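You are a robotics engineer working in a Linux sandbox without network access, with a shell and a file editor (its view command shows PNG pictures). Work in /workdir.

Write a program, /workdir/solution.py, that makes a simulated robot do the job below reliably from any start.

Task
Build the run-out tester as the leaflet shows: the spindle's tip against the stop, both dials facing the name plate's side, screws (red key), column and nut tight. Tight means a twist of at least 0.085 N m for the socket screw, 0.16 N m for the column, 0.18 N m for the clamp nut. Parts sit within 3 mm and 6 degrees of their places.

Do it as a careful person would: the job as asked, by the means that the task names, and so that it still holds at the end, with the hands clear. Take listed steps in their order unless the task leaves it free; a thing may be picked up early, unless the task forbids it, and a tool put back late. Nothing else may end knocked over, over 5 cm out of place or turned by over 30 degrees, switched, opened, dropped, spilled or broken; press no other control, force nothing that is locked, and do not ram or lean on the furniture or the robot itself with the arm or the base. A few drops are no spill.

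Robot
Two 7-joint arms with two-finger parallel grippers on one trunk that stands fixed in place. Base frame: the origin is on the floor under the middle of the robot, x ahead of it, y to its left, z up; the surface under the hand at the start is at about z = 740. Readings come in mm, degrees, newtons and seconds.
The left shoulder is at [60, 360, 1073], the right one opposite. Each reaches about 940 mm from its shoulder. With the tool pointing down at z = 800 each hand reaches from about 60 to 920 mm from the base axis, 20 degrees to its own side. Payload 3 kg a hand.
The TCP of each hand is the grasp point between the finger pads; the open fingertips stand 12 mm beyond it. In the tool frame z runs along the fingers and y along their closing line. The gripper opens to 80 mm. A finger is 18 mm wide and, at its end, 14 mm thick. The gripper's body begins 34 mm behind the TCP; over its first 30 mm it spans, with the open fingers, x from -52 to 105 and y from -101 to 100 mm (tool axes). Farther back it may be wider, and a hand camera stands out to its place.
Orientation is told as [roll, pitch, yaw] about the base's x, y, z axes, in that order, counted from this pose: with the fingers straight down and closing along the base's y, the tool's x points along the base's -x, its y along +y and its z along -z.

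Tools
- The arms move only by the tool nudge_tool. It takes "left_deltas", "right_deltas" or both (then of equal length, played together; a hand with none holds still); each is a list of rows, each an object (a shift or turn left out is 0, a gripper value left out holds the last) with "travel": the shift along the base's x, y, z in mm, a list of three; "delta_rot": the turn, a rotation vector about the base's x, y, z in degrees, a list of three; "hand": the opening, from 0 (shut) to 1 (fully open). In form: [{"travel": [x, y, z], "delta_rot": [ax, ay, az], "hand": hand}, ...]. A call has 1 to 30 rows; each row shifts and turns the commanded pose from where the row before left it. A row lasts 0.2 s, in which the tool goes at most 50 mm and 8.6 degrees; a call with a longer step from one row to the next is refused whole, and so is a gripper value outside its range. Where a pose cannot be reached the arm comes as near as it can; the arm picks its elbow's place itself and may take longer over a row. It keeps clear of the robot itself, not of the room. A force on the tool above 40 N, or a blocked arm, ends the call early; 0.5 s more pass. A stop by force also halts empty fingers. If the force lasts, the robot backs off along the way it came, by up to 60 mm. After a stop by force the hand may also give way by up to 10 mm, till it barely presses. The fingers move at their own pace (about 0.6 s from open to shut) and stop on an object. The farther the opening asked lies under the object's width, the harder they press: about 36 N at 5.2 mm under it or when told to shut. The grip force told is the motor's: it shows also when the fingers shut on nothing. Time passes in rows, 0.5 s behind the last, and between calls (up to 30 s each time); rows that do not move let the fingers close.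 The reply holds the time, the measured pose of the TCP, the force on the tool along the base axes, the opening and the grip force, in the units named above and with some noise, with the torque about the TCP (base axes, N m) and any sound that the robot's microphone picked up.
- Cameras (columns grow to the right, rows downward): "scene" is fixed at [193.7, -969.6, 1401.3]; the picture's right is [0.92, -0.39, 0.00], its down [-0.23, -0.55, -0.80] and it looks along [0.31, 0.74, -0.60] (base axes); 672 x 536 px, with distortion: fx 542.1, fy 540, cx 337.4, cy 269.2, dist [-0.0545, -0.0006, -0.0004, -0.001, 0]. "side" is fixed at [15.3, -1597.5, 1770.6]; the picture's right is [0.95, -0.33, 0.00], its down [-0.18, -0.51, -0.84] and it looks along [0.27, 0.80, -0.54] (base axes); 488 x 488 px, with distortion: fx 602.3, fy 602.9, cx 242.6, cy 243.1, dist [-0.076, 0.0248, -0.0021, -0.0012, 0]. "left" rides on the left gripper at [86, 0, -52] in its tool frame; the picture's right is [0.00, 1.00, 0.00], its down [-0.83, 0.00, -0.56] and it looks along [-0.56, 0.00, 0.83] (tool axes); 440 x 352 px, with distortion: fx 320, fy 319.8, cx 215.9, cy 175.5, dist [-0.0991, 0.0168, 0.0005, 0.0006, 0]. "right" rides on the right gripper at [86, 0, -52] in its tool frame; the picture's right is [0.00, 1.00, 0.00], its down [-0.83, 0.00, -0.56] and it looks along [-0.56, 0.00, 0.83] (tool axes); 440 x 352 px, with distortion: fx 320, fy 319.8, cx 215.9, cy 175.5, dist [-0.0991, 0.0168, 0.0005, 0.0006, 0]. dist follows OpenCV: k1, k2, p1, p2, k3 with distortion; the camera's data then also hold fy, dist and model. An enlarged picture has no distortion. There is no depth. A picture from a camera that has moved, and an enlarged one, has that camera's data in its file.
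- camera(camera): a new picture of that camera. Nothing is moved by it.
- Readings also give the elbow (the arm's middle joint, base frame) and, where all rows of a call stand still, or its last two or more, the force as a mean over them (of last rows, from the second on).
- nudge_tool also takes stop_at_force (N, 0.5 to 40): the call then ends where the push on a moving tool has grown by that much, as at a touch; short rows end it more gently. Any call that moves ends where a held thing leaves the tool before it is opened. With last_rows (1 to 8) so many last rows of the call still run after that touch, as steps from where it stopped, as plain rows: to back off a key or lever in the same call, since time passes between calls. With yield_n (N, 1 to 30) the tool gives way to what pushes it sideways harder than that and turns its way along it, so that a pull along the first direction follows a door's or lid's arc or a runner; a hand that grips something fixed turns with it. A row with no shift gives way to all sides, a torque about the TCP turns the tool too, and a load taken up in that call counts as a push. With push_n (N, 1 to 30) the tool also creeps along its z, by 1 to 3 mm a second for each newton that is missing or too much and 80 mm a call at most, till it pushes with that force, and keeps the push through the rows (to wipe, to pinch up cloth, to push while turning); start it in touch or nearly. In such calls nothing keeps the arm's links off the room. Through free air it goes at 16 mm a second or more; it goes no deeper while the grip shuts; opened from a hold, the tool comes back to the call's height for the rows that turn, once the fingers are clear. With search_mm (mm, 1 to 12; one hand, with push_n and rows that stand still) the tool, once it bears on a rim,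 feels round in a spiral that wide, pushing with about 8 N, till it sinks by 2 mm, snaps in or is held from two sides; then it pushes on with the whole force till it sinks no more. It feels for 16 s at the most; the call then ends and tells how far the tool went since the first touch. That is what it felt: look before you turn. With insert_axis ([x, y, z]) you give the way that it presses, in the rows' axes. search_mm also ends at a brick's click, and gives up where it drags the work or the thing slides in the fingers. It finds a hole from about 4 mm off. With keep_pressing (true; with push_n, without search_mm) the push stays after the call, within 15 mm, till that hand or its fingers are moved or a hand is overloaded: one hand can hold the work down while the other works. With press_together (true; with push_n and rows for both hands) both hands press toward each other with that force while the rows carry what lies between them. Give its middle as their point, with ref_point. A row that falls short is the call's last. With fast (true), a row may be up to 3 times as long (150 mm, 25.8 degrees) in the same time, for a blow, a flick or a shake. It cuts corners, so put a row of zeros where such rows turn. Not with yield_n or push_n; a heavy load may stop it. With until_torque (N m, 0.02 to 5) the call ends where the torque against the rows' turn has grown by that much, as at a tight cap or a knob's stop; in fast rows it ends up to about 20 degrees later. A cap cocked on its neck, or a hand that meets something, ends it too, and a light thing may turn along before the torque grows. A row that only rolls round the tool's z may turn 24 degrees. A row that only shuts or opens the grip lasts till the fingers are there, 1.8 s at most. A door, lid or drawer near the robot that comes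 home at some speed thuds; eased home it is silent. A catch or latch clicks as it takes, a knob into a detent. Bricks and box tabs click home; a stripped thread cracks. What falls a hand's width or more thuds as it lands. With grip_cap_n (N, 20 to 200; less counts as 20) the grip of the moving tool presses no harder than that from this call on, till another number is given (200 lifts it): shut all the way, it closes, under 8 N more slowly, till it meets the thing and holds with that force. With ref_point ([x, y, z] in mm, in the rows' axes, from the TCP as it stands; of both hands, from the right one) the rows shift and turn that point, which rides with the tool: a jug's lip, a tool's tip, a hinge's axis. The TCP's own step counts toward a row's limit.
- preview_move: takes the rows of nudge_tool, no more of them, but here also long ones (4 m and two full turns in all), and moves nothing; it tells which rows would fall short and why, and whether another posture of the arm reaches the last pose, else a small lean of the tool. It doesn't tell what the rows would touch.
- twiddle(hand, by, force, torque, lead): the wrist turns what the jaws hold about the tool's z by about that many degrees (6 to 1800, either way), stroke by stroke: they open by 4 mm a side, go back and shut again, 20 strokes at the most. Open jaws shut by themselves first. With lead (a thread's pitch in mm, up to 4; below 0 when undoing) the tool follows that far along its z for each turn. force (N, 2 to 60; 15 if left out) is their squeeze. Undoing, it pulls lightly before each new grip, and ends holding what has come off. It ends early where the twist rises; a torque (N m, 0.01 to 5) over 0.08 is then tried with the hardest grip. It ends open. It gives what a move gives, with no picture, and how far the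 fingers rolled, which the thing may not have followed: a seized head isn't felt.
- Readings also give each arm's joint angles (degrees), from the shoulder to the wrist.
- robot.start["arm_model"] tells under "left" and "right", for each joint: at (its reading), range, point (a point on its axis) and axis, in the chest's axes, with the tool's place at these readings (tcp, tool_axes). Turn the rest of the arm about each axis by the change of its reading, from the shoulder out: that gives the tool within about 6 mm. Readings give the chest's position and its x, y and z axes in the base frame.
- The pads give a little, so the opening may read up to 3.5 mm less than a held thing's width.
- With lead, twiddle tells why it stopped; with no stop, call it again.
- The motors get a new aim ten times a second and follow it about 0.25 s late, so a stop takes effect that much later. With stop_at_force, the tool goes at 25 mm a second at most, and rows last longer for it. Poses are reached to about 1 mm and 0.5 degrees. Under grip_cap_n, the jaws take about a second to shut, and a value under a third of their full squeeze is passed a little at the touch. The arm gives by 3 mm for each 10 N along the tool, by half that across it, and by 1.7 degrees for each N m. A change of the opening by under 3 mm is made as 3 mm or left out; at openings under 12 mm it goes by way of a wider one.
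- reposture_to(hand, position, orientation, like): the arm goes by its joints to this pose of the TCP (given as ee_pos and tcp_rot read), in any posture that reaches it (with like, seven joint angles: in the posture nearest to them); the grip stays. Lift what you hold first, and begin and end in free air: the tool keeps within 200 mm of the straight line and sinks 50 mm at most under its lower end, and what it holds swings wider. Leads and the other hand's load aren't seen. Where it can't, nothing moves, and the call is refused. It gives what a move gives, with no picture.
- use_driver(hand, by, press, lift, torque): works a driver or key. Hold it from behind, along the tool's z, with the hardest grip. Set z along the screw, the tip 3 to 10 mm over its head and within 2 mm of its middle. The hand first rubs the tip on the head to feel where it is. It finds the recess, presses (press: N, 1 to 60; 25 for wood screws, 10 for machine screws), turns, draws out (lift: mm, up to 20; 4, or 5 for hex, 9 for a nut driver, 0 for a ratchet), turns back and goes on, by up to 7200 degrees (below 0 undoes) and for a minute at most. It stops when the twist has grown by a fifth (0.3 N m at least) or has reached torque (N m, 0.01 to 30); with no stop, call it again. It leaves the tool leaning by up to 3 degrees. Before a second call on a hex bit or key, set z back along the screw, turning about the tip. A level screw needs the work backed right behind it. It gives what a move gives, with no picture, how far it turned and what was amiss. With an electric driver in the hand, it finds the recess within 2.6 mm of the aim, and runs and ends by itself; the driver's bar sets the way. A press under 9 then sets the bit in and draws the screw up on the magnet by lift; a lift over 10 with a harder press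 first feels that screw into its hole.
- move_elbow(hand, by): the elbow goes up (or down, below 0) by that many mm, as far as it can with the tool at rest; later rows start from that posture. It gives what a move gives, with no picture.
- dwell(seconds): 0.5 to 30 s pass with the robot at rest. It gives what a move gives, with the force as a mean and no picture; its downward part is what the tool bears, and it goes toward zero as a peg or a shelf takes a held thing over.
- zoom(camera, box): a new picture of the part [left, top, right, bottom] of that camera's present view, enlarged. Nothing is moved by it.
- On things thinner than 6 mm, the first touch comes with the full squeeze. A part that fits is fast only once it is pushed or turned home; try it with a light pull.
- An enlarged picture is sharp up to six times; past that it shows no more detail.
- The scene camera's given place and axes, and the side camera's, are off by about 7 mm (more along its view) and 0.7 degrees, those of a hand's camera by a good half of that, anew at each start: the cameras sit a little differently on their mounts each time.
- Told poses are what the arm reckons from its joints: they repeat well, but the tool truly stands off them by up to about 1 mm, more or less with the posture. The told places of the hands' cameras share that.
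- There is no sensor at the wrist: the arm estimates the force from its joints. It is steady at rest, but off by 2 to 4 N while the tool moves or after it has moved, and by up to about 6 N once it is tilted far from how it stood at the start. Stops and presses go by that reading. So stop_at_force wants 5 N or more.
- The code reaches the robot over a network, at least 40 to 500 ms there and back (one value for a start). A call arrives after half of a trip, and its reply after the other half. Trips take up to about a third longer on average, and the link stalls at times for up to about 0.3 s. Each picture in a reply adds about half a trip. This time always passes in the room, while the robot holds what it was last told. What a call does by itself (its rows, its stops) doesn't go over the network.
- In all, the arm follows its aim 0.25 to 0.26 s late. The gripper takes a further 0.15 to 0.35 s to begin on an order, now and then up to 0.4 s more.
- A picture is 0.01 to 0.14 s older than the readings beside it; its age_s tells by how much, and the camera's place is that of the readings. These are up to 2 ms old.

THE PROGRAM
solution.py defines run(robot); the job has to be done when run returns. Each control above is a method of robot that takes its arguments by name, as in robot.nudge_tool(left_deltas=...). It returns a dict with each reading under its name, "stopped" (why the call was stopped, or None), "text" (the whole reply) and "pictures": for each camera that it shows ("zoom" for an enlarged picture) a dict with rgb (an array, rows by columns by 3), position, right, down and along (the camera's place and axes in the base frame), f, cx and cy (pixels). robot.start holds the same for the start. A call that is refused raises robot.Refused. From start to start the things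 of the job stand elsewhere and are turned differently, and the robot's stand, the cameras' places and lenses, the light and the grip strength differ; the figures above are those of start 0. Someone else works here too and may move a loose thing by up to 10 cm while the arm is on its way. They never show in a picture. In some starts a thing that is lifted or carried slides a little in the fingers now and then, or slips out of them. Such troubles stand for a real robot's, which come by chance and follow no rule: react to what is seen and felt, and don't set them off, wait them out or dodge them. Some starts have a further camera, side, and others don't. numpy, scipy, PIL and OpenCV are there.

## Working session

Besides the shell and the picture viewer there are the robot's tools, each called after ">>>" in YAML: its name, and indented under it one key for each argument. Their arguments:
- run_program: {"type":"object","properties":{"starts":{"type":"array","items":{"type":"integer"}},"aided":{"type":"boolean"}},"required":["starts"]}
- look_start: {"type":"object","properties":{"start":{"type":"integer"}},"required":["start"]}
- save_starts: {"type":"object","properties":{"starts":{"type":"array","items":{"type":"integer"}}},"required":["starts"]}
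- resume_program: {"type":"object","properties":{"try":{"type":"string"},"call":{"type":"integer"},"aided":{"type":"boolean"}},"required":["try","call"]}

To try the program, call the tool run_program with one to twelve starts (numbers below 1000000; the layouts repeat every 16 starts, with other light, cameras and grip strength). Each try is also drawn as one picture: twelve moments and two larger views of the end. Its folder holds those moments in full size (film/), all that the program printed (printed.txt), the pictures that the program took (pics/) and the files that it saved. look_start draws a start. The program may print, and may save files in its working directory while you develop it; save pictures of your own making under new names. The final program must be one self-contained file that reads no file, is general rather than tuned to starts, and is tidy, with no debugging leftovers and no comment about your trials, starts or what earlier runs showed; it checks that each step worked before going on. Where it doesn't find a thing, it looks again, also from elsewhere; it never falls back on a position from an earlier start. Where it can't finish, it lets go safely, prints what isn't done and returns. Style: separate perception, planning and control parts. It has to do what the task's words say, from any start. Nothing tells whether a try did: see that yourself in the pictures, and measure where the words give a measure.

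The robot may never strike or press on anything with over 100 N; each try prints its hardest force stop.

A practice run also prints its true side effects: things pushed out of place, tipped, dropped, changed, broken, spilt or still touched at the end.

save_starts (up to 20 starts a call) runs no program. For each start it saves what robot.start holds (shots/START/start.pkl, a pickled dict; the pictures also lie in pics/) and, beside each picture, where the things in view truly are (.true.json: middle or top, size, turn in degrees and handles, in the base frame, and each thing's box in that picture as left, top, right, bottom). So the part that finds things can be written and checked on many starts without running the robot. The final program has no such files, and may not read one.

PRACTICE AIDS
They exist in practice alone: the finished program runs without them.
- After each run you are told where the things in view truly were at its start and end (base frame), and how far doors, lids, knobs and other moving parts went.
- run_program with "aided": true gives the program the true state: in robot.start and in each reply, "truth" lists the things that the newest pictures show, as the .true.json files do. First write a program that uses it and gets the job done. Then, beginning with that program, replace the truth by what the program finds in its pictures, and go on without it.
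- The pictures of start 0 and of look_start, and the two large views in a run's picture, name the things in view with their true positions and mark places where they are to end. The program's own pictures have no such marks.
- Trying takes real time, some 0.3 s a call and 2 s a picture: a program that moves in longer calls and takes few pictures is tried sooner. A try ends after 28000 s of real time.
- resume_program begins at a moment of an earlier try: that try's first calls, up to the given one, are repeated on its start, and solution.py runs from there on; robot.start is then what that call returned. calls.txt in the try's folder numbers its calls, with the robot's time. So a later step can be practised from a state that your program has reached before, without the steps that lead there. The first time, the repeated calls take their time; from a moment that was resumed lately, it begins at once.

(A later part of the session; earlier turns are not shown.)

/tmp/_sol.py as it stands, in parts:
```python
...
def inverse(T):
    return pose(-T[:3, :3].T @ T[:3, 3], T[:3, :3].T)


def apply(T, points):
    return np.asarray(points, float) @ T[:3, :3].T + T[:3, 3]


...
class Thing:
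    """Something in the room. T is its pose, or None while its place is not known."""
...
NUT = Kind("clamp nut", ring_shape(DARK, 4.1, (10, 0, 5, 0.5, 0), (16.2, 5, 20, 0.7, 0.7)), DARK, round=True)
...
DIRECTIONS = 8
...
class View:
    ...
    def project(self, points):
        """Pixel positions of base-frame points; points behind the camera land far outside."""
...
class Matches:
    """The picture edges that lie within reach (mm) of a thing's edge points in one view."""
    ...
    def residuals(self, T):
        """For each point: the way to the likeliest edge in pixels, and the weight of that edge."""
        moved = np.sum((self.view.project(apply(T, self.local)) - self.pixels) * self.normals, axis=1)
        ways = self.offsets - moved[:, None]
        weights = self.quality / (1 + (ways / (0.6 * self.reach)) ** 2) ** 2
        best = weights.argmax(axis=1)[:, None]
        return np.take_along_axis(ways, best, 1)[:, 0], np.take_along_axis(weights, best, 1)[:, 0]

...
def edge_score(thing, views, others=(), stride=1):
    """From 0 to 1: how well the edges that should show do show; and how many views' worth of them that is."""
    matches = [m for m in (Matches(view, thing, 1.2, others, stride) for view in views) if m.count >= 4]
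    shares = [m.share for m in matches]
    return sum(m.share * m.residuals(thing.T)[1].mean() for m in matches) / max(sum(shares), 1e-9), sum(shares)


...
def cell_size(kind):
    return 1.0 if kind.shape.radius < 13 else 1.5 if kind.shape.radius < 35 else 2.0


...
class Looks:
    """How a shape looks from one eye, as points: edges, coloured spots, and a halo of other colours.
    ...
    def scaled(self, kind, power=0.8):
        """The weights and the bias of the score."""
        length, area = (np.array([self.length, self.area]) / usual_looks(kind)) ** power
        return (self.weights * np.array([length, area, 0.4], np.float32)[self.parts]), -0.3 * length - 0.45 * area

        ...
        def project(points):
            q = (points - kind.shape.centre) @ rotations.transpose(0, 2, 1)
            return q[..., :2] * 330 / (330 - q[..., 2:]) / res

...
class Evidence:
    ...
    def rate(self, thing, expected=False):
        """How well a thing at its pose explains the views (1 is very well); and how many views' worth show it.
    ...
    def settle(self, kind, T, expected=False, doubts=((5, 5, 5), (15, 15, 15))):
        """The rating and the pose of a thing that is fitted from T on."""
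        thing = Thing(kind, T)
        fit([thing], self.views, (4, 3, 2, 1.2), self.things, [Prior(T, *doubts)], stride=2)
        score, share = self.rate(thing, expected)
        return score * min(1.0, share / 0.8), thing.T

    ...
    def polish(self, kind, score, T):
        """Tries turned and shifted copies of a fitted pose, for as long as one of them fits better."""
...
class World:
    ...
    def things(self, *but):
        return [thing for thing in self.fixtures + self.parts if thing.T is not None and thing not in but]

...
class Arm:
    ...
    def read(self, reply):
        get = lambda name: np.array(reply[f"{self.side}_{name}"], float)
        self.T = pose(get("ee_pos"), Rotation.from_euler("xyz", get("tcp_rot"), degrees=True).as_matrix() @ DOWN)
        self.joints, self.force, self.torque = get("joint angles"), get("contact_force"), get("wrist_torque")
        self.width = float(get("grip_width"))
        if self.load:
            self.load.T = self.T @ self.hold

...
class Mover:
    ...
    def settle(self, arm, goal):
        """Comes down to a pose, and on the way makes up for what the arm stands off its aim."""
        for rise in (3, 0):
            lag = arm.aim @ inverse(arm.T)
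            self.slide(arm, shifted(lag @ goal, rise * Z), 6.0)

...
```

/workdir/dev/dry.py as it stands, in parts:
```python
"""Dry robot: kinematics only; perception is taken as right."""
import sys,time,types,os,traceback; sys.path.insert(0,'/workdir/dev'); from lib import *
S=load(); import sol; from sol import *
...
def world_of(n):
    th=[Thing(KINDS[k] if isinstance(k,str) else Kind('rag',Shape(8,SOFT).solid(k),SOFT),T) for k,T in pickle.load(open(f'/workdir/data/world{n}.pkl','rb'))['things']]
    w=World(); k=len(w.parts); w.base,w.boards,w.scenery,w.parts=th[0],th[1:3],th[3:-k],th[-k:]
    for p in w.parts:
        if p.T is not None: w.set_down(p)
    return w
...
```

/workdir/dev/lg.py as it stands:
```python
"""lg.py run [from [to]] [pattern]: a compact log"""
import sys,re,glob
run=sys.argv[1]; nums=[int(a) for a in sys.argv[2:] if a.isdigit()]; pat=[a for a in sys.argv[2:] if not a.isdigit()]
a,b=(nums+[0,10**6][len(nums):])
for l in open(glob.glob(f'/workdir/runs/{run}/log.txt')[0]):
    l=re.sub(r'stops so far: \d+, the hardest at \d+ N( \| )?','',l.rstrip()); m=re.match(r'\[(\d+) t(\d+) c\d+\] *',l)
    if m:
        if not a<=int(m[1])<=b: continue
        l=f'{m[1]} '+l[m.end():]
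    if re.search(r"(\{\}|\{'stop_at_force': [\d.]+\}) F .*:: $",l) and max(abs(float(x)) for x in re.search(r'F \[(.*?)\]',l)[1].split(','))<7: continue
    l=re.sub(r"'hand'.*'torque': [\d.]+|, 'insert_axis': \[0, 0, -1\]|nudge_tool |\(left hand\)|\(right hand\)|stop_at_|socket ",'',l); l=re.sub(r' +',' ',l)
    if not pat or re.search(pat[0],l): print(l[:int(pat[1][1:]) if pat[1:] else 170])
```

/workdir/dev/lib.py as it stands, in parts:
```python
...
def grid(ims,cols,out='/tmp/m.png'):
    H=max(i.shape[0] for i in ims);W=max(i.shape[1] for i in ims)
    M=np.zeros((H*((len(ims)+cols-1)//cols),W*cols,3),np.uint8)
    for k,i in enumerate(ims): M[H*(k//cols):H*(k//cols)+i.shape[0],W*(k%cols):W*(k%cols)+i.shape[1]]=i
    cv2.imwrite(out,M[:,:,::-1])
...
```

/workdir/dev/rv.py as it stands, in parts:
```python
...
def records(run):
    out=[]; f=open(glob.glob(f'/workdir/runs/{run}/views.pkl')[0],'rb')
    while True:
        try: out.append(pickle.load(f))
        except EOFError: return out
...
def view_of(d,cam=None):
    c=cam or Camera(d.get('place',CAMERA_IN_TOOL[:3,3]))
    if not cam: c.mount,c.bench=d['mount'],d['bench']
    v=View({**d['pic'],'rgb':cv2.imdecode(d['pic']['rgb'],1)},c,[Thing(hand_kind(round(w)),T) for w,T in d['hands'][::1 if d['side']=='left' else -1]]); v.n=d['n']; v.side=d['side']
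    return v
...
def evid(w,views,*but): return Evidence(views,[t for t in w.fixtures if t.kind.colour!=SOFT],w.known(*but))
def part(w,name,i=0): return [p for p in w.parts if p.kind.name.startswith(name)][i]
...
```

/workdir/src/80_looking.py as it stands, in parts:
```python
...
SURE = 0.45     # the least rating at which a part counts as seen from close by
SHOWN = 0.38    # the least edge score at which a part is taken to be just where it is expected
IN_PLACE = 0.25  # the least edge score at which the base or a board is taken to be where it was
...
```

View /tmp/m.png

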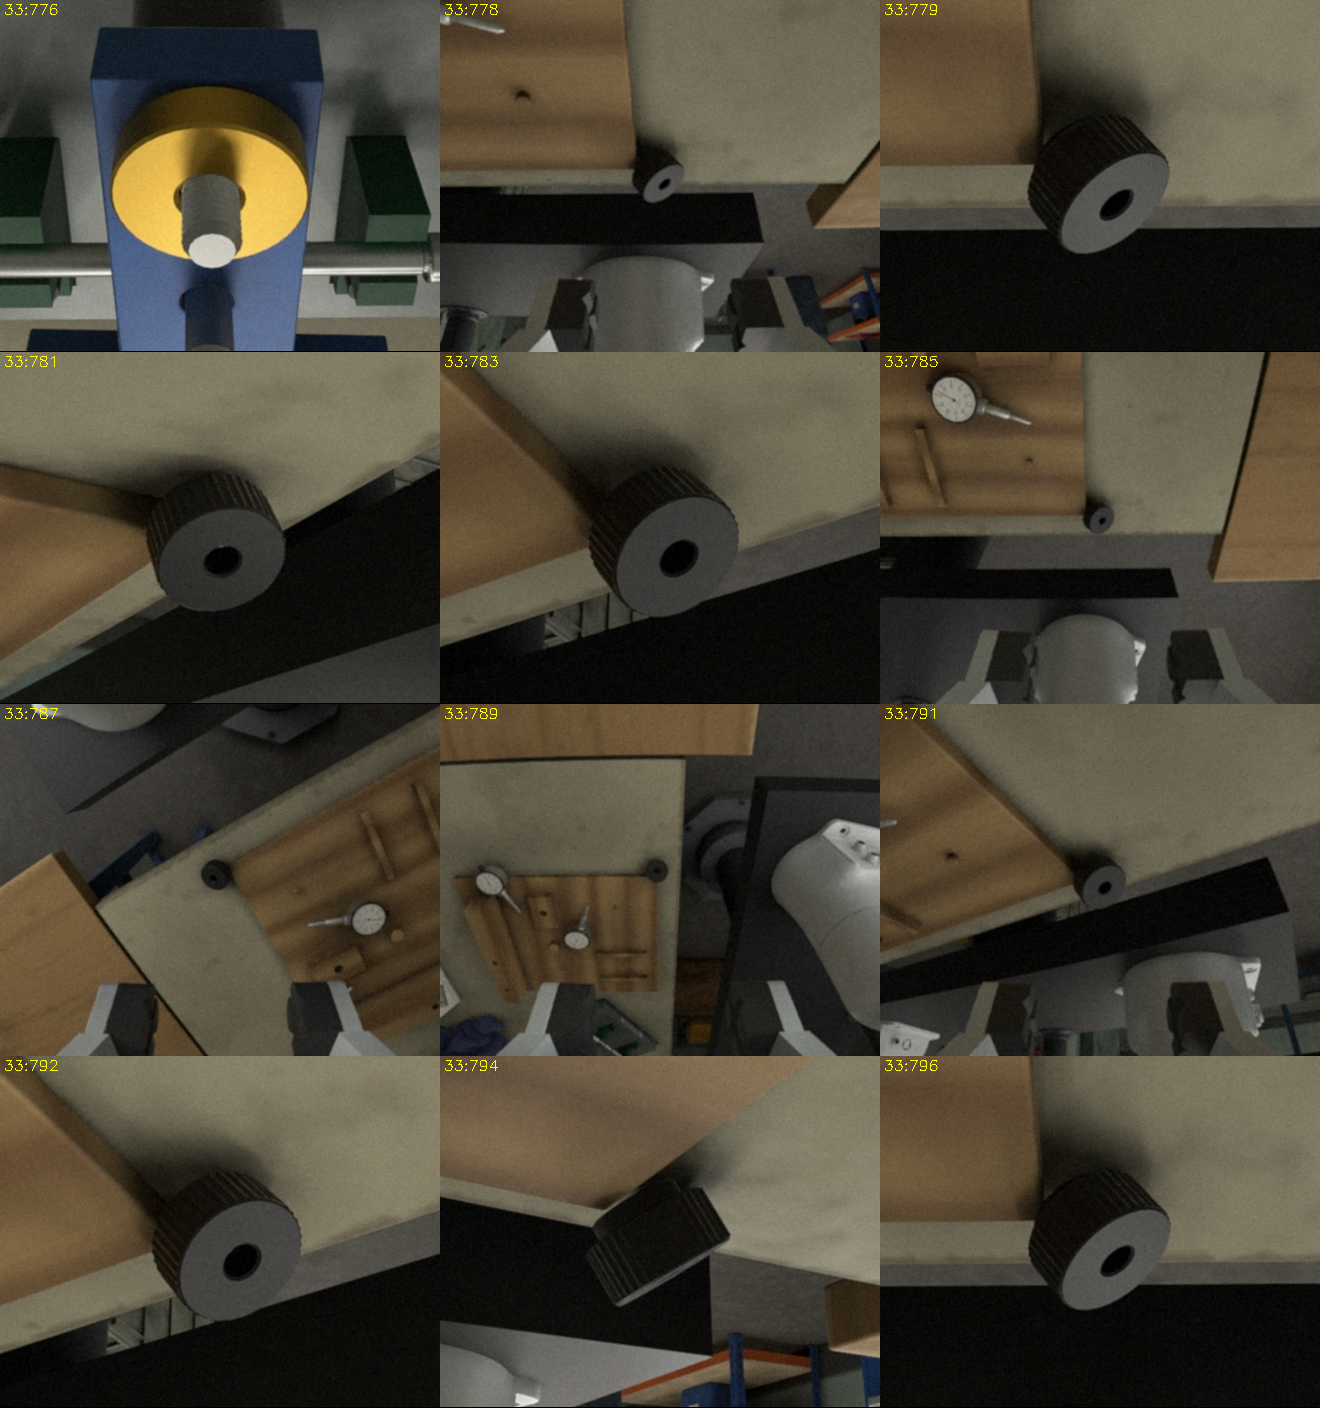

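```bash
cd /workdir; cat src/30_view.py | sed -n 1,140p; cat src/35_fit.py | sed -n 95,121p
```

```text
# ======================================================================================
# Perception: pictures
# ======================================================================================

PIXEL_ORIGIN = 0.5
EDGE_CONTRAST = 5.0
DIRECTIONS = 8


def ramp(x, low, high):
    return np.clip((x - low) / (high - low), 0, 1)


def colour_norm(d):
    """The size of a colour difference, with hue counting more than brightness."""
    grey = d.mean(axis=-1)
    return np.sqrt(grey ** 2 + 1.5 * ((d - grey[..., None]) ** 2).sum(axis=-1))


def edge_quality(along, across):
    """From 0 to 1: how surely a change of colour along a normal is an edge with that normal."""
    clean = np.maximum(along - 0.7 * across - 1.0, 0)
    return clean ** 2 / (clean ** 2 + EDGE_CONTRAST ** 2) * (0.7 + 0.3 * clean / (clean + 25))


def tints(rgb, blur):
    """Redness, greenness and brightness on a log scale; shade changes only the last."""
    r, g, b = np.moveaxis(np.log(cv2.GaussianBlur(rgb.astype(np.float32), (0, 0), blur) + 4), -1, 0)
    return np.stack([r - b, g - (r + b) / 2, (r + g + b) / 3], axis=-1)


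class Camera:
    """A hand's camera: its told place in the tool's frame, its offset from that, and the bench's tint in it."""

    def __init__(self, place):
        self.place, self.mount = place, np.eye(4)
        self.bench = np.zeros(3, np.float32)

    def balance(self, rgb):
        """Finds the bench's tint in a wide picture: it is common there, and so is the boards' redder one."""
        t = tints(rgb, 1.5).reshape(-1, 3)
        counts, reds, greens = np.histogram2d(t[:, 0], t[:, 1], (80, 60), ((-0.4, 1.2), (-0.25, 0.35)))
        counts = cv2.GaussianBlur(counts, (0, 0), 1.5)
        both = counts[:-18] * np.sqrt(counts[18:])
        i, j = np.unravel_index(both.argmax(), both.shape)
        near = (np.abs(t[:, 0] - reds[i]) < 0.07) & (np.abs(t[:, 1] - greens[j]) < 0.035)
        self.bench = np.median(t[near], axis=0)


class View:
    """One picture with its camera. hands are the robot's hands as things, the camera's own first."""

    def __init__(self, picture, camera, hands):
        self.rgb, self.camera, self.hands = np.asarray(picture["rgb"]), camera, hands
        u, _, vt = np.linalg.svd(np.column_stack([picture["right"], picture["down"], picture["along"]]))
        self.told = pose(apply(hands[0].T, camera.place), u @ vt)
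        self.f = np.array([picture["f"], picture.get("fy", picture["f"])], float)
        self.c = np.array([picture["cx"], picture["cy"]], float)
        self.dist = np.asarray(picture.get("dist", np.zeros(5)), float)
        self.size = np.array(self.rgb.shape[1::-1])
        self.tones = np.sqrt(cv2.GaussianBlur(self.rgb.astype(np.float32), (0, 0), 0.7) + 6) * 16
        self.place()

    def place(self, correction=np.eye(4)):
        self.T = correction @ self.told @ self.camera.mount
        self.eye = self.T[:3, 3]

    def project(self, points):
        """Pixel positions of base-frame points; points behind the camera land far outside."""
        q = (points - self.eye) @ self.T[:3, :3]
        z = np.maximum(q[..., 2], 1e-3)
        x, y = q[..., 0] / z, q[..., 1] / z
        if self.dist.any():
            k1, k2, p1, p2, _ = self.dist
            r2 = np.minimum(x * x + y * y, 1.5)
            g = 1 + r2 * (k1 + r2 * k2)
            x, y = x * g + 2 * p1 * x * y + p2 * (r2 + 2 * x * x), y * g + p1 * (r2 + 2 * y * y) + 2 * p2 * x * y
        return np.clip(np.stack([x, y], axis=-1) * self.f + self.c - PIXEL_ORIGIN, -9999, 9999)

    def rays(self, pixels):
        K = np.array([[self.f[0], 0, self.c[0]], [0, self.f[1], self.c[1]], [0, 0, 1]])
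        pixels = np.asarray(pixels, float).reshape(-1, 1, 2) + PIXEL_ORIGIN
        xy = cv2.undistortPoints(pixels, K, self.dist)[:, 0]
        return unit(np.column_stack([xy, np.ones(len(xy))]) @ self.T[:3, :3].T)

    def on_level(self, pixels, z):
        """Where the sight lines of pixels meet a level plane."""
        rays = self.rays(pixels)
        return self.eye + rays * ((z - self.eye[2]) / np.minimum(rays[:, 2], -1e-3))[:, None]

    def inside(self, pixels, margin=0):
        return ((pixels >= margin) & (pixels <= self.size - 1 - margin)).all(axis=-1)

    def scale(self, point):
        """Pixels per millimetre at a point."""
        return self.f[0] / max((point - self.eye) @ self.T[:3, 2], 1.0)

    def sees(self, points, others=(), but=None):
        """Which points are in the picture and not behind the hands or other things, but one."""
        seen = self.inside(self.project(points), 3)
        if seen.any():
            middle = points.mean(0)
            spread = np.linalg.norm(points - middle, axis=1).max()
            sight = unit(self.eye - middle)
            for thing, shrink in [(t, -1.0) for t in self.hands] + [(t, 0.7) for t in others]:
                off = thing.centre - middle
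                if seen.any() and thing is not but and np.linalg.norm(off - sight * max(off @ sight, 0)) < spread + thing.shape.radius:
                    back = inverse(thing.T)
                    seen[seen] = ~thing.shape.hides(apply(back, points[seen]), apply(back, self.eye), shrink)
        return seen

    def silhouette(self, things, grow=0):
        """A mask of the pixels that things cover, grown or shrunk by some pixels."""
        mask = np.zeros(self.size[::-1], np.uint8)
        for thing in things:
            for hull, _ in thing.shape.solids:
                corners = apply(thing.T, hull.points[hull.vertices])
                corners = corners[(corners - self.eye) @ self.T[:3, 2] > 25]
                if len(corners) > 2:
                    cv2.fillConvexPoly(mask, cv2.convexHull(np.rint(self.project(corners)).astype(np.int32)), 1)
        kernel = np.ones((2 * abs(int(grow)) + 1,) * 2, np.uint8)
        return (cv2.dilate if grow > 0 else cv2.erode)(mask, kernel).astype(bool)

    def colours(self, boards=()):
        """For each pixel and each colour, from 0 to 1: how much the pixel is of that colour."""
        red, green, bright = np.moveaxis(tints(self.rgb, 0.9 if self.dist.any() else 1.4) - self.camera.bench, -1, 0)
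        wooden = self.silhouette(boards, -2)
        maps = np.zeros((*red.shape, len(COLOURS)), np.float32)
        maps[..., GREEN] = ramp(green - 0.15 * red, 0.12, 0.32) * ramp(-red, -0.4, -0.1)
        maps[..., GOLD] = ramp(green, 0.04, 0.14) * ramp(red, 0.35, 0.7)
        maps[..., BLUE] = ramp(-red, 0.45, 0.75) * (1 - maps[..., GREEN])
        maps[..., RED] = ramp(-green, 0.2, 0.4) * ramp(red, 0.3, 0.6)
        plain = np.clip(1 - maps.sum(axis=-1), 0, 1)
        neutral = plain * np.where(wooden, ramp(-red, -0.38, -0.15), ramp(-red - green, 0.04, 0.15))
        maps[..., WOOD] = plain * ramp(red, 0.2, 0.38)
        maps[..., BENCH] = np.clip(plain - neutral - maps[..., WOOD], 0, 1) * ramp(bright, -1.2, -0.8)
        maps[..., GREY] = neutral
        maps[..., LIGHT] = np.maximum(neutral * ramp(bright, -1.0, -0.5), plain * ramp(bright, 0.5, 0.7))
        maps[..., DARK] = plain * ramp(-bright, 0.3, 0.7) * np.maximum(neutral, 0.6 * ramp(-bright, 1.2, 1.9))
        return maps
                        J[:, block(i)] = m.jacobian(T, m.thing.centre)
                    if m.view.camera in cameras:
                        J[:, block(len(things) + cameras.index(m.view.camera))] = \
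                            -m.jacobian(T, m.view.eye) @ np.kron(np.eye(2), m.view.T[:3, :3])
                    ways, weights = m.residuals(T)
                    weights = weights * m.trust * (1.0 if i is None else stride)
                    H += J.T @ (J * weights[:, None])
                    g += J.T @ (weights * ways)
            pulls = [prior.pull(thing.T, thing.shape.centre) for thing, prior in zip(things, priors)]
            pulls += [Prior(np.eye(4), (5, 5, 5), (0.5, 0.5, 0.5)).pull(camera.mount, 0 * Z) for camera in cameras]
            for i, (stiffness, pull) in enumerate(pulls):
                H[block(i), block(i)] += stiffness + np.diag([0.05] * 3 + [10.0] * 3)
                g[block(i)] += pull
            steps = np.linalg.solve(H, g).reshape(-1, 6)
            for thing, step in zip(things, steps):
                thing.T = twisted(thing.T, step, thing.centre)
            for camera, step in zip(cameras, steps[len(things):]):
                camera.mount = camera.mount @ twisted(np.eye(4), step, 0 * Z)
            for view in views if cameras else ():
                view.place()


def edge_score(thing, views, others=(), stride=1):
    """From 0 to 1: how well the edges that should show do show; and how many views' worth of them that is."""
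    matches = [m for m in (Matches(view, thing, 1.2, others, stride) for view in views) if m.count >= 4]
    shares = [m.share for m in matches]
    return sum(m.share * m.residuals(thing.T)[1].mean() for m in matches) / max(sum(shares), 1e-9), sum(shares)
```

```bash
cd /workdir; cat > /tmp/t1.py <<'E'
import sys; sys.path.insert(0,'/workdir/dev'); from rv import *
R=records('044_start133')
for ns in ((779,781,783),(792,794,796)):
    ds=[d for d in R if d['n'] in ns]
    w=world_of(ds[0]); views=[view_of(d) for d in ds]; p=part(w,'clamp')
    ev=evid(w,views,p)
    s,T=ev.polish(NUT,*ev.settle(NUT,p.T)); t=Thing(NUT,T)
    print(s, np.round(t.centre,1), 'expected', ev.rate(t,True), 'edge', edge_score(t,views,w.things(p)))
    for v,c in zip(views,ev.colours):
        looks=Looks(NUT,apply(inverse(T),v.eye),1.5*cell_size(NUT)); pts=apply(T,looks.points[looks.parts>0])
        u,vv=np.rint(v.project(pts)).astype(int).T; u=u.clip(0,439); vv=vv.clip(0,351)
        paint=c[vv,u,looks.colours-DIRECTIONS]; pp=looks.parts[looks.parts>0]
        m=Matches(v,t,1.0,ev.things)
        print(v.n,'edges',m.residuals(T)[1].mean().round(2),m.share,'spots',paint[pp==1].mean().round(2),'halo',paint[pp==2].mean().round(2), looks.scaled(NUT)[1])
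E
python /tmp/t1.py
```

```text
0.23316352885236064 [ 305.4 -380.   755. ] expected (np.float64(0.25109708500956895), np.float64(3.0)) edge (np.float64(0.5180150182172302), np.float64(3.0))
779 edges 0.54 1.0 spots 0.27 halo 0.26 -0.7371665574209716
781 edges 0.5 1.0 spots 0.4 halo 0.33 -0.7930630140458557
783 edges 0.39 1.0 spots 0.27 halo 0.18 -0.7703419615975238
0.1319622112923827 [ 305.  -379.8  754.5] expected (np.float64(0.1836814522416204), np.float64(3.0)) edge (np.float64(0.48010239467179067), np.float64(3.0))
792 edges 0.47 1.0 spots 0.25 halo 0.14 -0.7769532547975752
794 edges 0.41 1.0 spots 0.47 halo 0.35 -0.5526665721023242
796 edges 0.44 1.0 spots 0.24 halo 0.25 -0.7328770898373858
```

```bash
cd /workdir; ls runs/044_start114/film runs/044_start114/pics | head -30; python -c "
from PIL import Image
print(Image.open('runs/044_start114/film.png').size)"; for s in 114 115 118 119 120 122 124 125 127 133; do echo "== $s $(tail -1 runs/044_start$s/calls.txt)"; cat runs/044_start$s/printed.txt | cut -c1-160 | head -20; done
```

```text
runs/044_start114/film:
00_0s.png
01_50s.png
02_134s.png
03_189s.png
04_304s.png
05_427s.png
06_656s.png
07_899s.png
08_1111s.png
09_1299s.png
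10_1600s.png
11_1796s.png

runs/044_start114/pics:
000_left.json
000_left.png
000_right.json
000_right.png
000_scene.json
000_scene.png
000_side.json
000_side.png
002_left.json
002_left.png
004_right.json
004_right.png
007_left.json
007_left.png
009_right.json
(1280, 1000)
== 114 1111 1796.3 s reposture_to
Could not put in the sleeve: the sleeve did not go in.
Could not put in the washer: the washer did not go in.
Could not put in the washer: the washer did not go in.
Could not check the finished tester: the gauge arm has turned.
The run-out tester is built.
== 115 1037 1675.4 s reposture_to
The run-out tester is built.
== 118 1073 1698.9 s reposture_to
Could not put in the column: the column was missed.
Could not put in the column: the column was missed.
Could not put in the clamp nut: the clamp nut is not where it was.
Could not put in the dial: the dial has slipped out.
The run-out tester is built.
== 119 999 1498.0 s reposture_to
The run-out tester is built.
== 120 1015 1701.0 s reposture_to
Could not put in the socket screw: the socket screw is not where it was.
Could not put in the column: the column was missed.
The run-out tester is built.
== 122 1221 1804.1 s reposture_to
Could not put in the socket screw: the socket screw has slipped out.
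Could not put in the sleeve: the sleeve has slipped out.
The run-out tester is built.
== 124 1207 1941.5 s reposture_to
Could not put in the vee block: the vee block has slipped out.
Could not put in the column: the column has slipped out.
Could not put in the column: the column has slipped out.
Could not put in the gauge arm: the gauge arm did not go in.
Could not put in the dial: the dial has slipped out.
The run-out tester is built.
== 125 1090 1908.0 s reposture_to
The run-out tester is built.
== 127 1183 1903.2 s reposture_to
Could not tighten the socket screw: the key does not turn the screw.
Could not put the key back: the key did not go in.
The run-out tester is built.
== 133 1668 3002.1 s reposture_to
Could not put in the socket screw: the socket screw has slipped out.
Could not put in the gauge arm: the gauge arm has slipped out.
Could not put in the clamp nut: the clamp nut was not found.
Could not put in the clamp nut: the clamp nut was not found.
ABORTED
```

```bash
cd /workdir; cat src/90_task.py src/88_fitting.py
```

```text
# ======================================================================================
# The job
# ======================================================================================

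ATTEMPTS = 9        # at each step
SETBACKS = 45       # in all


class Job:
    """Works through the leaflet. What comes next follows from what is done, so a step that comes undone is repeated."""

    def __init__(self, robot):
        self.rig, self.world = Rig(robot), World()
        self.mover = Mover(self.rig, self.world)
        self.eyes = Eyes(self.rig, self.world, self.mover)
        self.handler = Handler(self.rig, self.world, self.mover, self.eyes)
        self.fitter = Fitter(self.rig, self.world, self.mover, self.eyes, self.handler)
        self.tightener = Tightener(self.rig, self.world, self.mover, self.eyes, self.fitter)
        self.steps = leaflet_steps()
        self.seats = [seat for seats in self.steps for seat in seats]
        self.surveyed = self.key_out = self.squared = self.inspected = False
        self.tried = Counter()

    @property
    def key(self):
        return self.world.loose(KEY)[0]

    def seat_of(self, kind):
        return next(seat for seat in self.seats if seat.kind is kind)

    def open_steps(self):
        """What is still to do, in order: (words, action, the seat that it is about, if any)."""
        if not self.surveyed:
            yield "find the base and the parts", self.survey, ()
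        for seats in self.steps:
            for seat in seats:
                if seat.part is None:
                    yield f"put in the {seat.kind.name}", self.put, (seat,)
            for seat in seats:
                if not seat.finished and (seat.thread or seat.kind is SPINDLE):
                    words = f"tighten the {seat.kind.name}" if seat.thread else "push the spindle against the stop"
                    yield words, self.finish, (seat,)
            if seats[0].kind is SCREW and self.key_out:
                yield "put the key back", self.stow_key, ()
            if seats[0].kind is NUT and not self.squared:
                yield "set the gauge arm square", self.square_up, ()
        if not self.inspected:
            yield "check the finished tester", self.inspect, ()

    def run(self):
        failures = Counter()
        for words, action, seats in iter(lambda: next(self.open_steps(), None), None):
            try:
                action(*seats)
                self.mover.wary = False
            except Setback as setback:
                print(f"Could not {words}: {setback}.")
                self.mover.wary = True
                failures[action, seats] += 1
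                if failures[action, seats] >= ATTEMPTS or sum(failures.values()) >= SETBACKS:
                    break
                self.recover(seats, thorough=failures[action, seats] % 2 == 0)
        self.withdraw()
        undone = [words for words, _, _ in self.open_steps()]
        print("Not done: " + "; ".join(undone) + "." if undone else "The run-out tester is built.")

    # ---- the steps

    def survey(self):
        self.eyes.survey()
        self.surveyed = True

    def put(self, seat):
        for arm in self.rig.arms:
            if arm.load is self.key:
                self.empty(arm)
        base, held = self.world.base, [arm.load for arm in self.rig.arms]
        if seat.kind is ARM and not any(held) and not self.audit([self.seat_of(SPINDLE)]):
            raise Failure("the spindle, which the gauge arm would cover, has left its place")

        def within(part, limits):
            return part.T is not None and part not in held and \
                any((np.array(unlike(part.kind, part.T, base.T @ T)) < limits).all() for T in seat.rests(seat.loose))

        part = min(self.world.loose(seat.kind),
                   key=lambda each: (not within(each, (20, 180)), each not in held, self.tried[each], each.T is None))
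        self.tried[part] += 1
        if within(part, (20, 180)):
            self.eyes.locate(part)
        if not within(part, (2, 4)):
            contact = self.fitter.put_in(part, seat)
            if seat.by_hand:
                self.tightener.start_thread(contact)
            self.fitter.release(contact, base, seat.rests)
        self.note(seat, part)

    def finish(self, seat):
        if seat.kind is SPINDLE:
            self.fitter.push_home(seat)
        elif seat.by_hand:
            self.tightener.tighten(seat, self.seat_of(ARM))
        else:
            self.key_out = True
            self.tightener.drive(seat, self.key)
        seat.finished = True
        for clamped in self.seats:
            if seat.kind is NUT and clamped.sag is not None:
                clamped.part.T = self.world.base.T @ clamped.T

    def stow_key(self):
        """The tester does not depend on this, so after a second try the key is left lying."""
        self.tried[KEY] += 1
        self.key_out = self.tried[KEY] < 2
        self.fitter.stow(self.key)
        self.key_out = False

    def square_up(self):
        """An arm that is a little askew is within its limits, so after a fourth try it is left as it is."""
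        self.tried["squaring"] += 1
        self.squared = self.tried["squaring"] >= 4
        self.fitter.square_up(self.seat_of(ARM))
        self.squared = True

    def inspect(self):
        spindle = self.seat_of(SPINDLE)
        if self.tried["squaring"] < 4 and abs(self.eyes.skew(self.seat_of(ARM))) > ASKEW:
            self.squared = False
            raise Failure("the gauge arm has turned")
        if not self.audit(self.seats):
            raise Failure("a part has left its place")
        if not self.eyes.finds_at(spindle.part, self.world.base, [spindle.T]):
            raise Failure("the spindle does not lie in both vee blocks")
        if self.eyes.slid_by(spindle.part) > 1.5:
            spindle.finished = False
            raise Failure("the spindle has left the stop")
        self.inspected = True

    def note(self, seat, part):
        """Notes which part, if any, is in a seat."""
        seat.part, seat.finished = part, False
        self.world.built = [seat.part for seat in self.seats if seat.part]

    # ---- when something has gone wrong

    def audit(self, seats):
        """Looks whether the parts that are neither screwed tight nor shut in are in their seats; tells whether all are."""
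        base = self.world.base
        for seat in seats:
            shut_in = any(other.kind is CAPTOR.get(seat.kind) for other in self.world.built)
            if seat.part and not shut_in and not (seat.thread and seat.finished) and \
                    not self.eyes.finds_at(seat.part, base, seat.rests(inverse(base.T) @ seat.part.T)):
                self.note(seat, None)
        return all(seat.part for seat in seats)

    def recover(self, seats, thorough):
        """Gets the hands clear and the picture of the bench right again, above all at some seats."""
        for arm in self.rig.arms:
            with contextlib.suppress(Setback):
                self.mover.get_clear(arm)
        with contextlib.suppress(Setback):
            self.eyes.find_strays()
        for arm in self.rig.arms:
            if arm.load and (thorough or arm.load is self.key):
                self.empty(arm)
        with contextlib.suppress(Setback):
            self.audit(self.seats if thorough else seats)

    def empty(self, arm):
        """Frees a hand: the key goes back into its block if it can, all else is laid down."""
        with contextlib.suppress(Setback):
            if arm.load.kind is KEY:
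                self.fitter.stow(arm.load)
                self.key_out = False
        with contextlib.suppress(Setback):
            if arm.load:
                self.handler.put_down(arm)

    def withdraw(self):
        """Lays down what the hands still hold, and takes them up and away."""
        for arm in self.rig.arms:
            with contextlib.suppress(Setback):
                self.mover.get_clear(arm)
            if arm.load:
                self.empty(arm)
        for arm in self.rig.arms:
            with contextlib.suppress(Setback):
                self.mover.park(arm)


def run(robot):
    Job(robot).run()
# ======================================================================================
# Control: putting parts in
# ======================================================================================

SQUARE, ASKEW = 0.6, 1.2        # degrees by which the gauge arm is turned when it is set right, and when it has to be set again


def loosened(arm):
    """Whether a hand holds the key by its handle, and that has swivelled or slid toward the fingertips."""
    return arm.load.kind is KEY and arm.pinch > 10 and not (arm.grasp.coaxial and arm.grasp.T[2, 3] < KEY_HANDLE + 1.5)


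class Fitter:
    def __init__(self, rig, world, mover, eyes, handler):
        self.rig, self.world, self.mover, self.eyes, self.handler = rig, world, mover, eyes, handler

    def bring(self, part, fixture, goals, entry, mates=(), coaxial=False):
        """Brings a part over one of some poses in a fixture's frame; returns the contact that puts it there."""
        places = lambda: [fixture.T @ T for T in goals]
        for _ in range(4):
            if coaxial and any(arm.load is part and loosened(arm) for arm in self.rig.arms):
                self.stow(part)
            arm = self.handler.fetch(part, places(), entry, coaxial)
            contact = self.handler.planner.put(arm, places(), entry)
            if contact is None:
                continue
            self.mover.park(self.rig.other(arm))
            self.handler.approach(contact, shifted(contact.T, (entry + HOVER) * Z))
            goal = inverse(fixture.T) @ contact.part_pose
            G = self.eyes.line_up(arm, fixture, goal, mates)
            aimed = shifted(contact.T, (G - fixture.T @ goal)[:3, 3])
            if (np.array(gap(G @ inverse(arm.hold), aimed)) < (4, 3)).all():
                return replace(contact, grasp=arm.grasp, part_pose=G)
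        raise Failure(f"the {part.kind.name} could not be brought to its place")

    def put_in(self, part, seat):
        """Brings a part to its seat and lets it down; returns the contact by which it is still held."""
        mates = [other for other in self.world.built if other.kind in seat.mates]
        contact = self.bring(part, self.world.base, seat.poses(), seat.entry, mates, seat.by_hand)
        if part.kind is VEE:
            self.tip_in(contact)
        self.lower(contact, seat.entry)
        return contact

    def lower(self, contact, entry, spare=7.5):
        """Lets a part down to its place, or to within spare of it, feeling for the way in where it bears on a rim.

        A straight push goes before each search, as a search with the part in its hole would drag the work about."""
        arm, part = contact.arm, contact.arm.load
        left = lambda: arm.T[2, 3] - contact.T[2, 3]

        def sinks(least, **how):
            before = left()
            if before > least:
                self.rig.play(arm, [arm.aim] * 3, insert_axis=[0, 0, -1], **how)
            return left() < before - 1

        if left() > entry + 3:
            self.mover.settle(arm, shifted(contact.T, (entry + 3) * Z))
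            self.mover.slide(arm, shifted(arm.aim, -(left() + 1) * Z), 2.0, 8.0)
        for _ in range(4):
            if not (sinks(1.2, push_n=9) or sinks(min(entry / 4, 3.5), push_n=12, search_mm=4)):
                break
        if not -8 < left() < min(entry / 2, spare) or np.linalg.norm((part.T - contact.part_pose)[:2, 3]) > 6:
            self.mover.slide(arm, shifted(arm.aim, (entry + HOVER - left()) * Z), 4.0)
            raise Failure(f"the {part.kind.name} did not go in")

    def tip_in(self, contact):
        """Sets a vee block into its pocket, which has no lead-in: one corner first, and that into the pocket's corner."""
        arm = contact.arm
        side = max((-1, 1), key=lambda sign: -(contact.part_pose[:3, 0] * sign) @ contact.T[:3, 2])
        corner = np.array([7.0 * side, 15, 0])

        def tool(tilt, inward):
            lean = turn(X, -tilt) @ turn(Y, side * tilt)
            lifted = pose(corner + (-side * inward, -inward, POCKET_DEPTH), lean) @ pose(-corner)
            return contact.part_pose @ lifted @ contact.grasp.T

        stages = [tool(5, 1.5), tool(5, -1.8), tool(4, -0.6), tool(0, 0), tool(0, 0)]
        self.mover.slide(arm, shifted(stages[0], 7 * Z))
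        self.mover.settle(arm, shifted(stages[0], 2 * Z))
        self.mover.slide(arm, shifted(arm.aim, -7 * Z), 1.5, 6.0)
        path = [pose(arm.aim[:3, 3] + (T - stages[0])[:3, 3], T[:3, :3] @ stages[0][:3, :3].T @ arm.aim[:3, :3])
                for A, B in zip(stages, stages[1:]) for T in glide(A, B, 0.6, 1.0)]
        self.rig.play(arm, path, push_n=9, insert_axis=[0, 0, -1])

    def release(self, contact, fixture, rests=lambda T: [T]):
        """Lets go of a part at its place on a fixture and makes sure that it stays there."""
        arm, part = contact.arm, contact.arm.load
        self.handler.let_go(arm, contact.opening)
        if not self.eyes.finds_at(part, fixture, rests(inverse(fixture.T) @ contact.part_pose), arm):
            raise Failure(f"the {part.kind.name} does not sit in its place")

    def stow(self, key):
        """Puts the key back into its block."""
        (kind, T), = HOLDERS[KEY]
        board = next(board for board in self.world.boards if board.kind is kind)
        contact = self.bring(key, board, [T], KEY_BLOCK_HEIGHT)
        self.lower(contact, KEY_BLOCK_HEIGHT, 12)
        self.release(contact, board)

    @contextlib.contextmanager
    def fingers_at(self, push):
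        """Brings the shut fingers to where a push on the tester begins, and takes them back afterwards.

        Gives the push as it is after a look at the base by that hand."""
        arm, base, before = push.arm, self.world.base, self.world.base.T
        self.handler.planner.shunned.append((arm, push.T))
        self.mover.park(self.rig.other(arm))
        self.rig.grip(arm, 0)
        self.mover.travel(arm, backed(push.start, STAND_OFF), push.posture, push.start)
        self.eyes.refit(base, [self.eyes.view(arm)])
        push = replace(push, T=base.T @ inverse(before) @ push.T)
        try:
            self.mover.slide(arm, backed(push.start, 18))
            if not self.mover.slide(arm, push.start, 3.0, 8.0):
                raise Failure("the fingers met something on their way in")
            yield push
            self.mover.slide(arm, push.start, 2.0)
        finally:
            self.mover.slide(arm, shifted(arm.aim, -2 * unit(push.run_up)), 2.0)
            self.mover.slide(arm, backed(arm.aim, STAND_OFF))

    def square_up(self, seat):
        """Turns the clamped gauge arm square to the base: the fingers push on its flank for as far as the camera finds it off."""
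        skew = self.eyes.skew(seat)
        if abs(skew) < SQUARE:
            return
        sense = -int(np.sign(skew))
        pushes = self.handler.planner.flank_pushes(seat, sense)
        if not pushes:
            raise Failure("the gauge arm's flank is out of reach")
        with self.fingers_at(pushes[0]) as push:
            arm, way, depth, free = push.arm, unit(push.run_up), -1.0, push.arm.force
            for _ in range(6):
                self.mover.slide(arm, shifted(push.T, depth * way), 0.5)
                short = -sense * self.eyes.skew(seat, arm)
                if short < SQUARE / 2 or (free - arm.force) @ way > 12:
                    break
                depth += min(np.radians(short) * -ARM_FLANK[1], 2.0)
        if abs(short) > ASKEW:
            raise Failure("the gauge arm did not come square")

    def push_home(self, seat):
        """Pushes the spindle along the vees with the shut fingers till its tip meets the stop."""
        planned = self.handler.planner.spindle_push(seat)
        if planned is None:
            raise Failure("the spindle's end is out of reach")
        with self.fingers_at(planned) as push:
            arm, way = push.arm, unit(push.run_up)
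            short = lambda: (push.T - arm.T)[:3, 3] @ way
            for _ in range(3):
                if short() > 0.3:
                    self.mover.slide(arm, shifted(arm.aim, (short() + 1.5) * way), 0.5, 6.0)
            arrived = short() < 0.8
        seat.part.T = self.world.base.T @ seat.T
        if not arrived:
            raise Failure("the spindle did not slide to the stop")
```

```bash
cd /workdir; python - <<'E'
from PIL import Image, ImageDraw
ims=[]
for s in (114,115,118,119,120,122,124,125,127):
    im=Image.open(f'runs/044_start{s}/film.png').convert('RGB'); ims.append(im)
print(ims[0].size)
ims[-1].save('/tmp/m.png')
E
```

```text
(1280, 1000)
```

View /tmp/m.png

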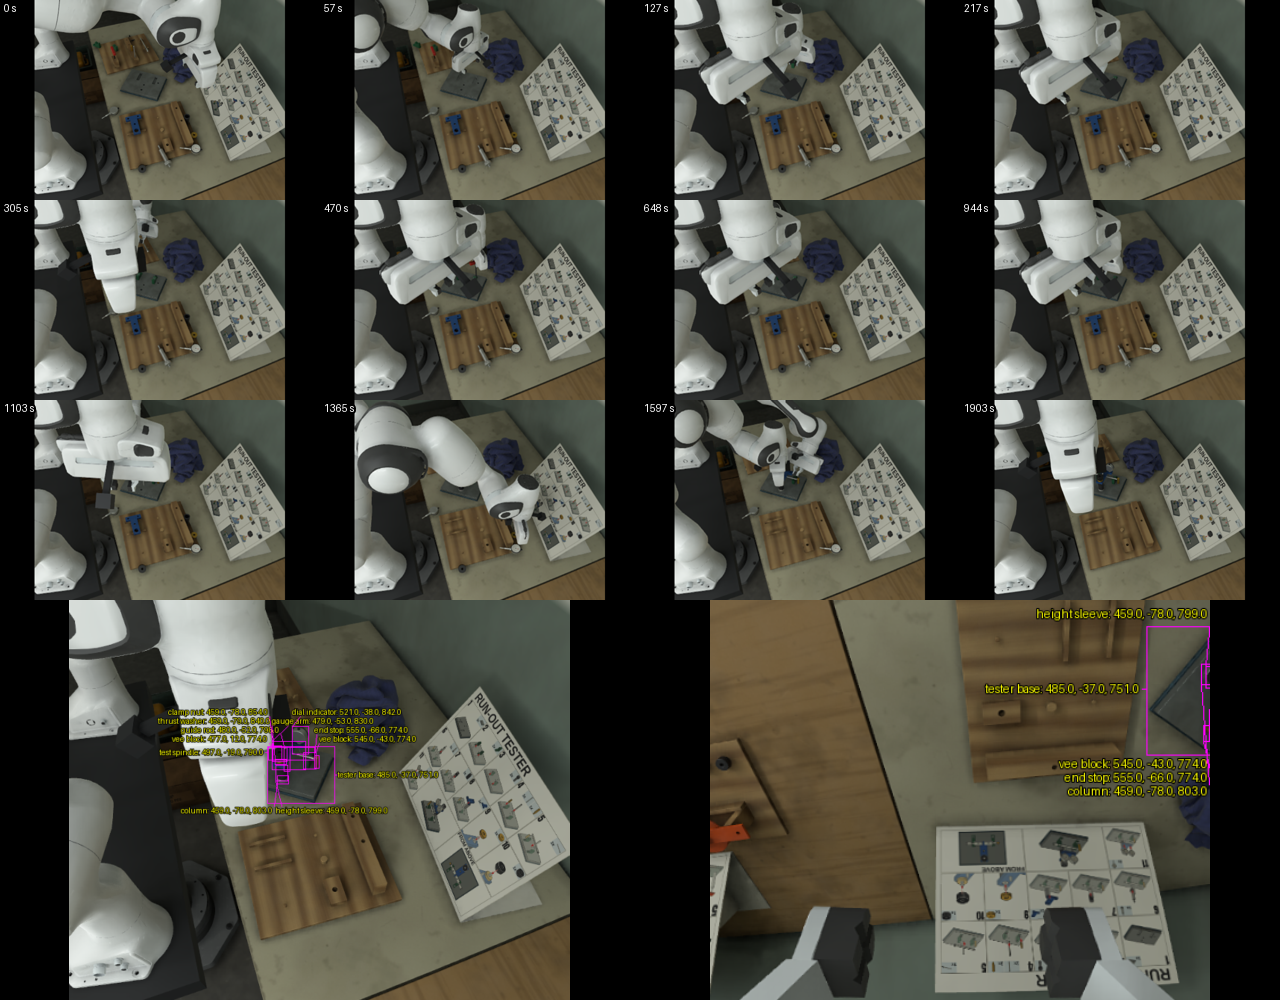

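```bash
cd /workdir; python dev/lg.py 044_start127 0 99999 "key" x170 | grep -v "refit\|offset" | tail -22; cat > /tmp/t2.py <<'E'
import sys; sys.path.insert(0,'/workdir/dev'); from rv import *
import re
ims=[]
for s in (114,115,118,119,120,122,124,125,127):
    log=open(f'/workdir/runs/044_start{s}/log.txt').read().splitlines()
    n=[int(l.split()[0]) for l in log if '=====' in l and 'inspect' in l][-1]
    R=[d for d in records(f'044_start{s}') if d['n']>=n]
    d=R[1] if R[0]['n']==n else R[0]
    im=view_of(d).rgb.copy(); cv2.putText(im,f"{s}:{d['n']}",(3,14),0,0.5,(255,255,0)); ims.append(im)
grid(ims,3)
E
python /tmp/t2.py
```

```text
353 key_stroke False [ -24. 37. 63. 124. -45. 51. -169.] Tz [np.float64(0.16), np.float64(0.22), np.float64(0.14), np.float64(0.1)] w 15.0 z 776.5
359 key_stroke False [ -25. 39. 65. 123. -48. 53. -165.] Tz [np.float64(0.05), np.float64(0.08), np.float64(0.12), np.float64(-0.04)] w 15.0 z 776.6
377 key_stroke False [ -27. 44. 68. 122. -52. 58. -164.] Tz [np.float64(0.21), np.float64(0.22), np.float64(0.21), np.float64(0.17)] w 15.0 z 772.8
395 key_stroke False [ -28. 47. 70. 122. -55. 60. -162.] Tz [np.float64(0.23), np.float64(0.24), np.float64(0.17), np.float64(0.16)] w 15.0 z 772.8
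409 key_stroke False [ -30. 49. 72. 122. -58. 61. -161.] Tz [np.float64(0.02), np.float64(0.14), np.float64(0.12), np.float64(0.19)] w 15.0 z 776.6
423 key_stroke False [ -31. 50. 73. 122. -59. 60. -160.] Tz [np.float64(0.22), np.float64(0.18), np.float64(0.11), np.float64(0.16)] w 15.0 z 775.6
434 key_stroke False [ -30. 52. 74. 121. -59. 64. -160.] Tz [np.float64(0.07), np.float64(0.09), np.float64(0.05), np.float64(0.04)] w 15.0 z 776.4
446 key_stroke False [ -30. 54. 74. 120. -60. 66. -159.] Tz [np.float64(0.19), np.float64(0.2), np.float64(0.11), np.float64(0.14)] w 15.0 z 772.9
447 ! finish the key does not turn the screw
463 shows key True 0.75
471 confirm key True 1.40 None [380.3, 158.2, 806.0] z[0.0, 0.0, 1.0] yaw-88
471 plan key 0.6 l w15 o27 lean0 c0.6 G[0.0, 0.0, 102.0] | l w15 o27 lean0 c0.0 G[0.0, 0.0, 102.0]
497 key_stroke False [ 6. 19. 31. 130. -16. 34. -184.] Tz [np.float64(0.09), np.float64(0.06), np.float64(0.06), np.float64(0.13)] w 15.0 z 773.8
503 key_stroke False [ -2. 21. 38. 129. -22. 35. -179.] Tz [np.float64(0.09), np.float64(0.12), np.float64(0.22), np.float64(0.17)] w 15.0 z 772.4
509 key_stroke False [ -9. 24. 46. 129. -28. 36. -178.] Tz [np.float64(0.05), np.float64(0.07), np.float64(0.1), np.float64(0.06)] w 15.0 z 772.7
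515 key_stroke False [ -14. 27. 51. 128. -34. 38. -175.] Tz [np.float64(0.16), np.float64(0.21), np.float64(0.07), np.float64(0.14)] w 15.0 z 771.5
521 key_stroke False [ -18. 30. 55. 128. -39. 40. -171.] Tz [np.float64(0.05), np.float64(0.1), np.float64(-0.01), np.float64(0.01)] w 15.0 z 770.7
529 key_stroke True [ 9. 20. 29. 128. -17. 37. -8.] Tz [np.float64(-0.15), np.float64(0.09), np.float64(0.02), np.float64(0.03)] w 15.0 z 769.9
532 ===== stow_key 43min
544 ! lower the key did not go in
544 ! stow_key the key did not go in
555 shows key True 0.74Traceback (most recent call last):
  File "/tmp/t2.py", line 6, in <module>
    n=[int(l.split()[0]) for l in log if '=====' in l and 'inspect' in l][-1]
       ~~~^^^^^^^^^^^^^^
ValueError: invalid literal for int() with base 10: '[1067'
```

View /tmp/m.png

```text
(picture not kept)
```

```bash
cd /workdir; sed -i "s/int(l.split()\[0\])/int(re.findall(r'\\\\d+',l)[0])/" /tmp/t2.py; python /tmp/t2.py
```

```text
(no output)
```

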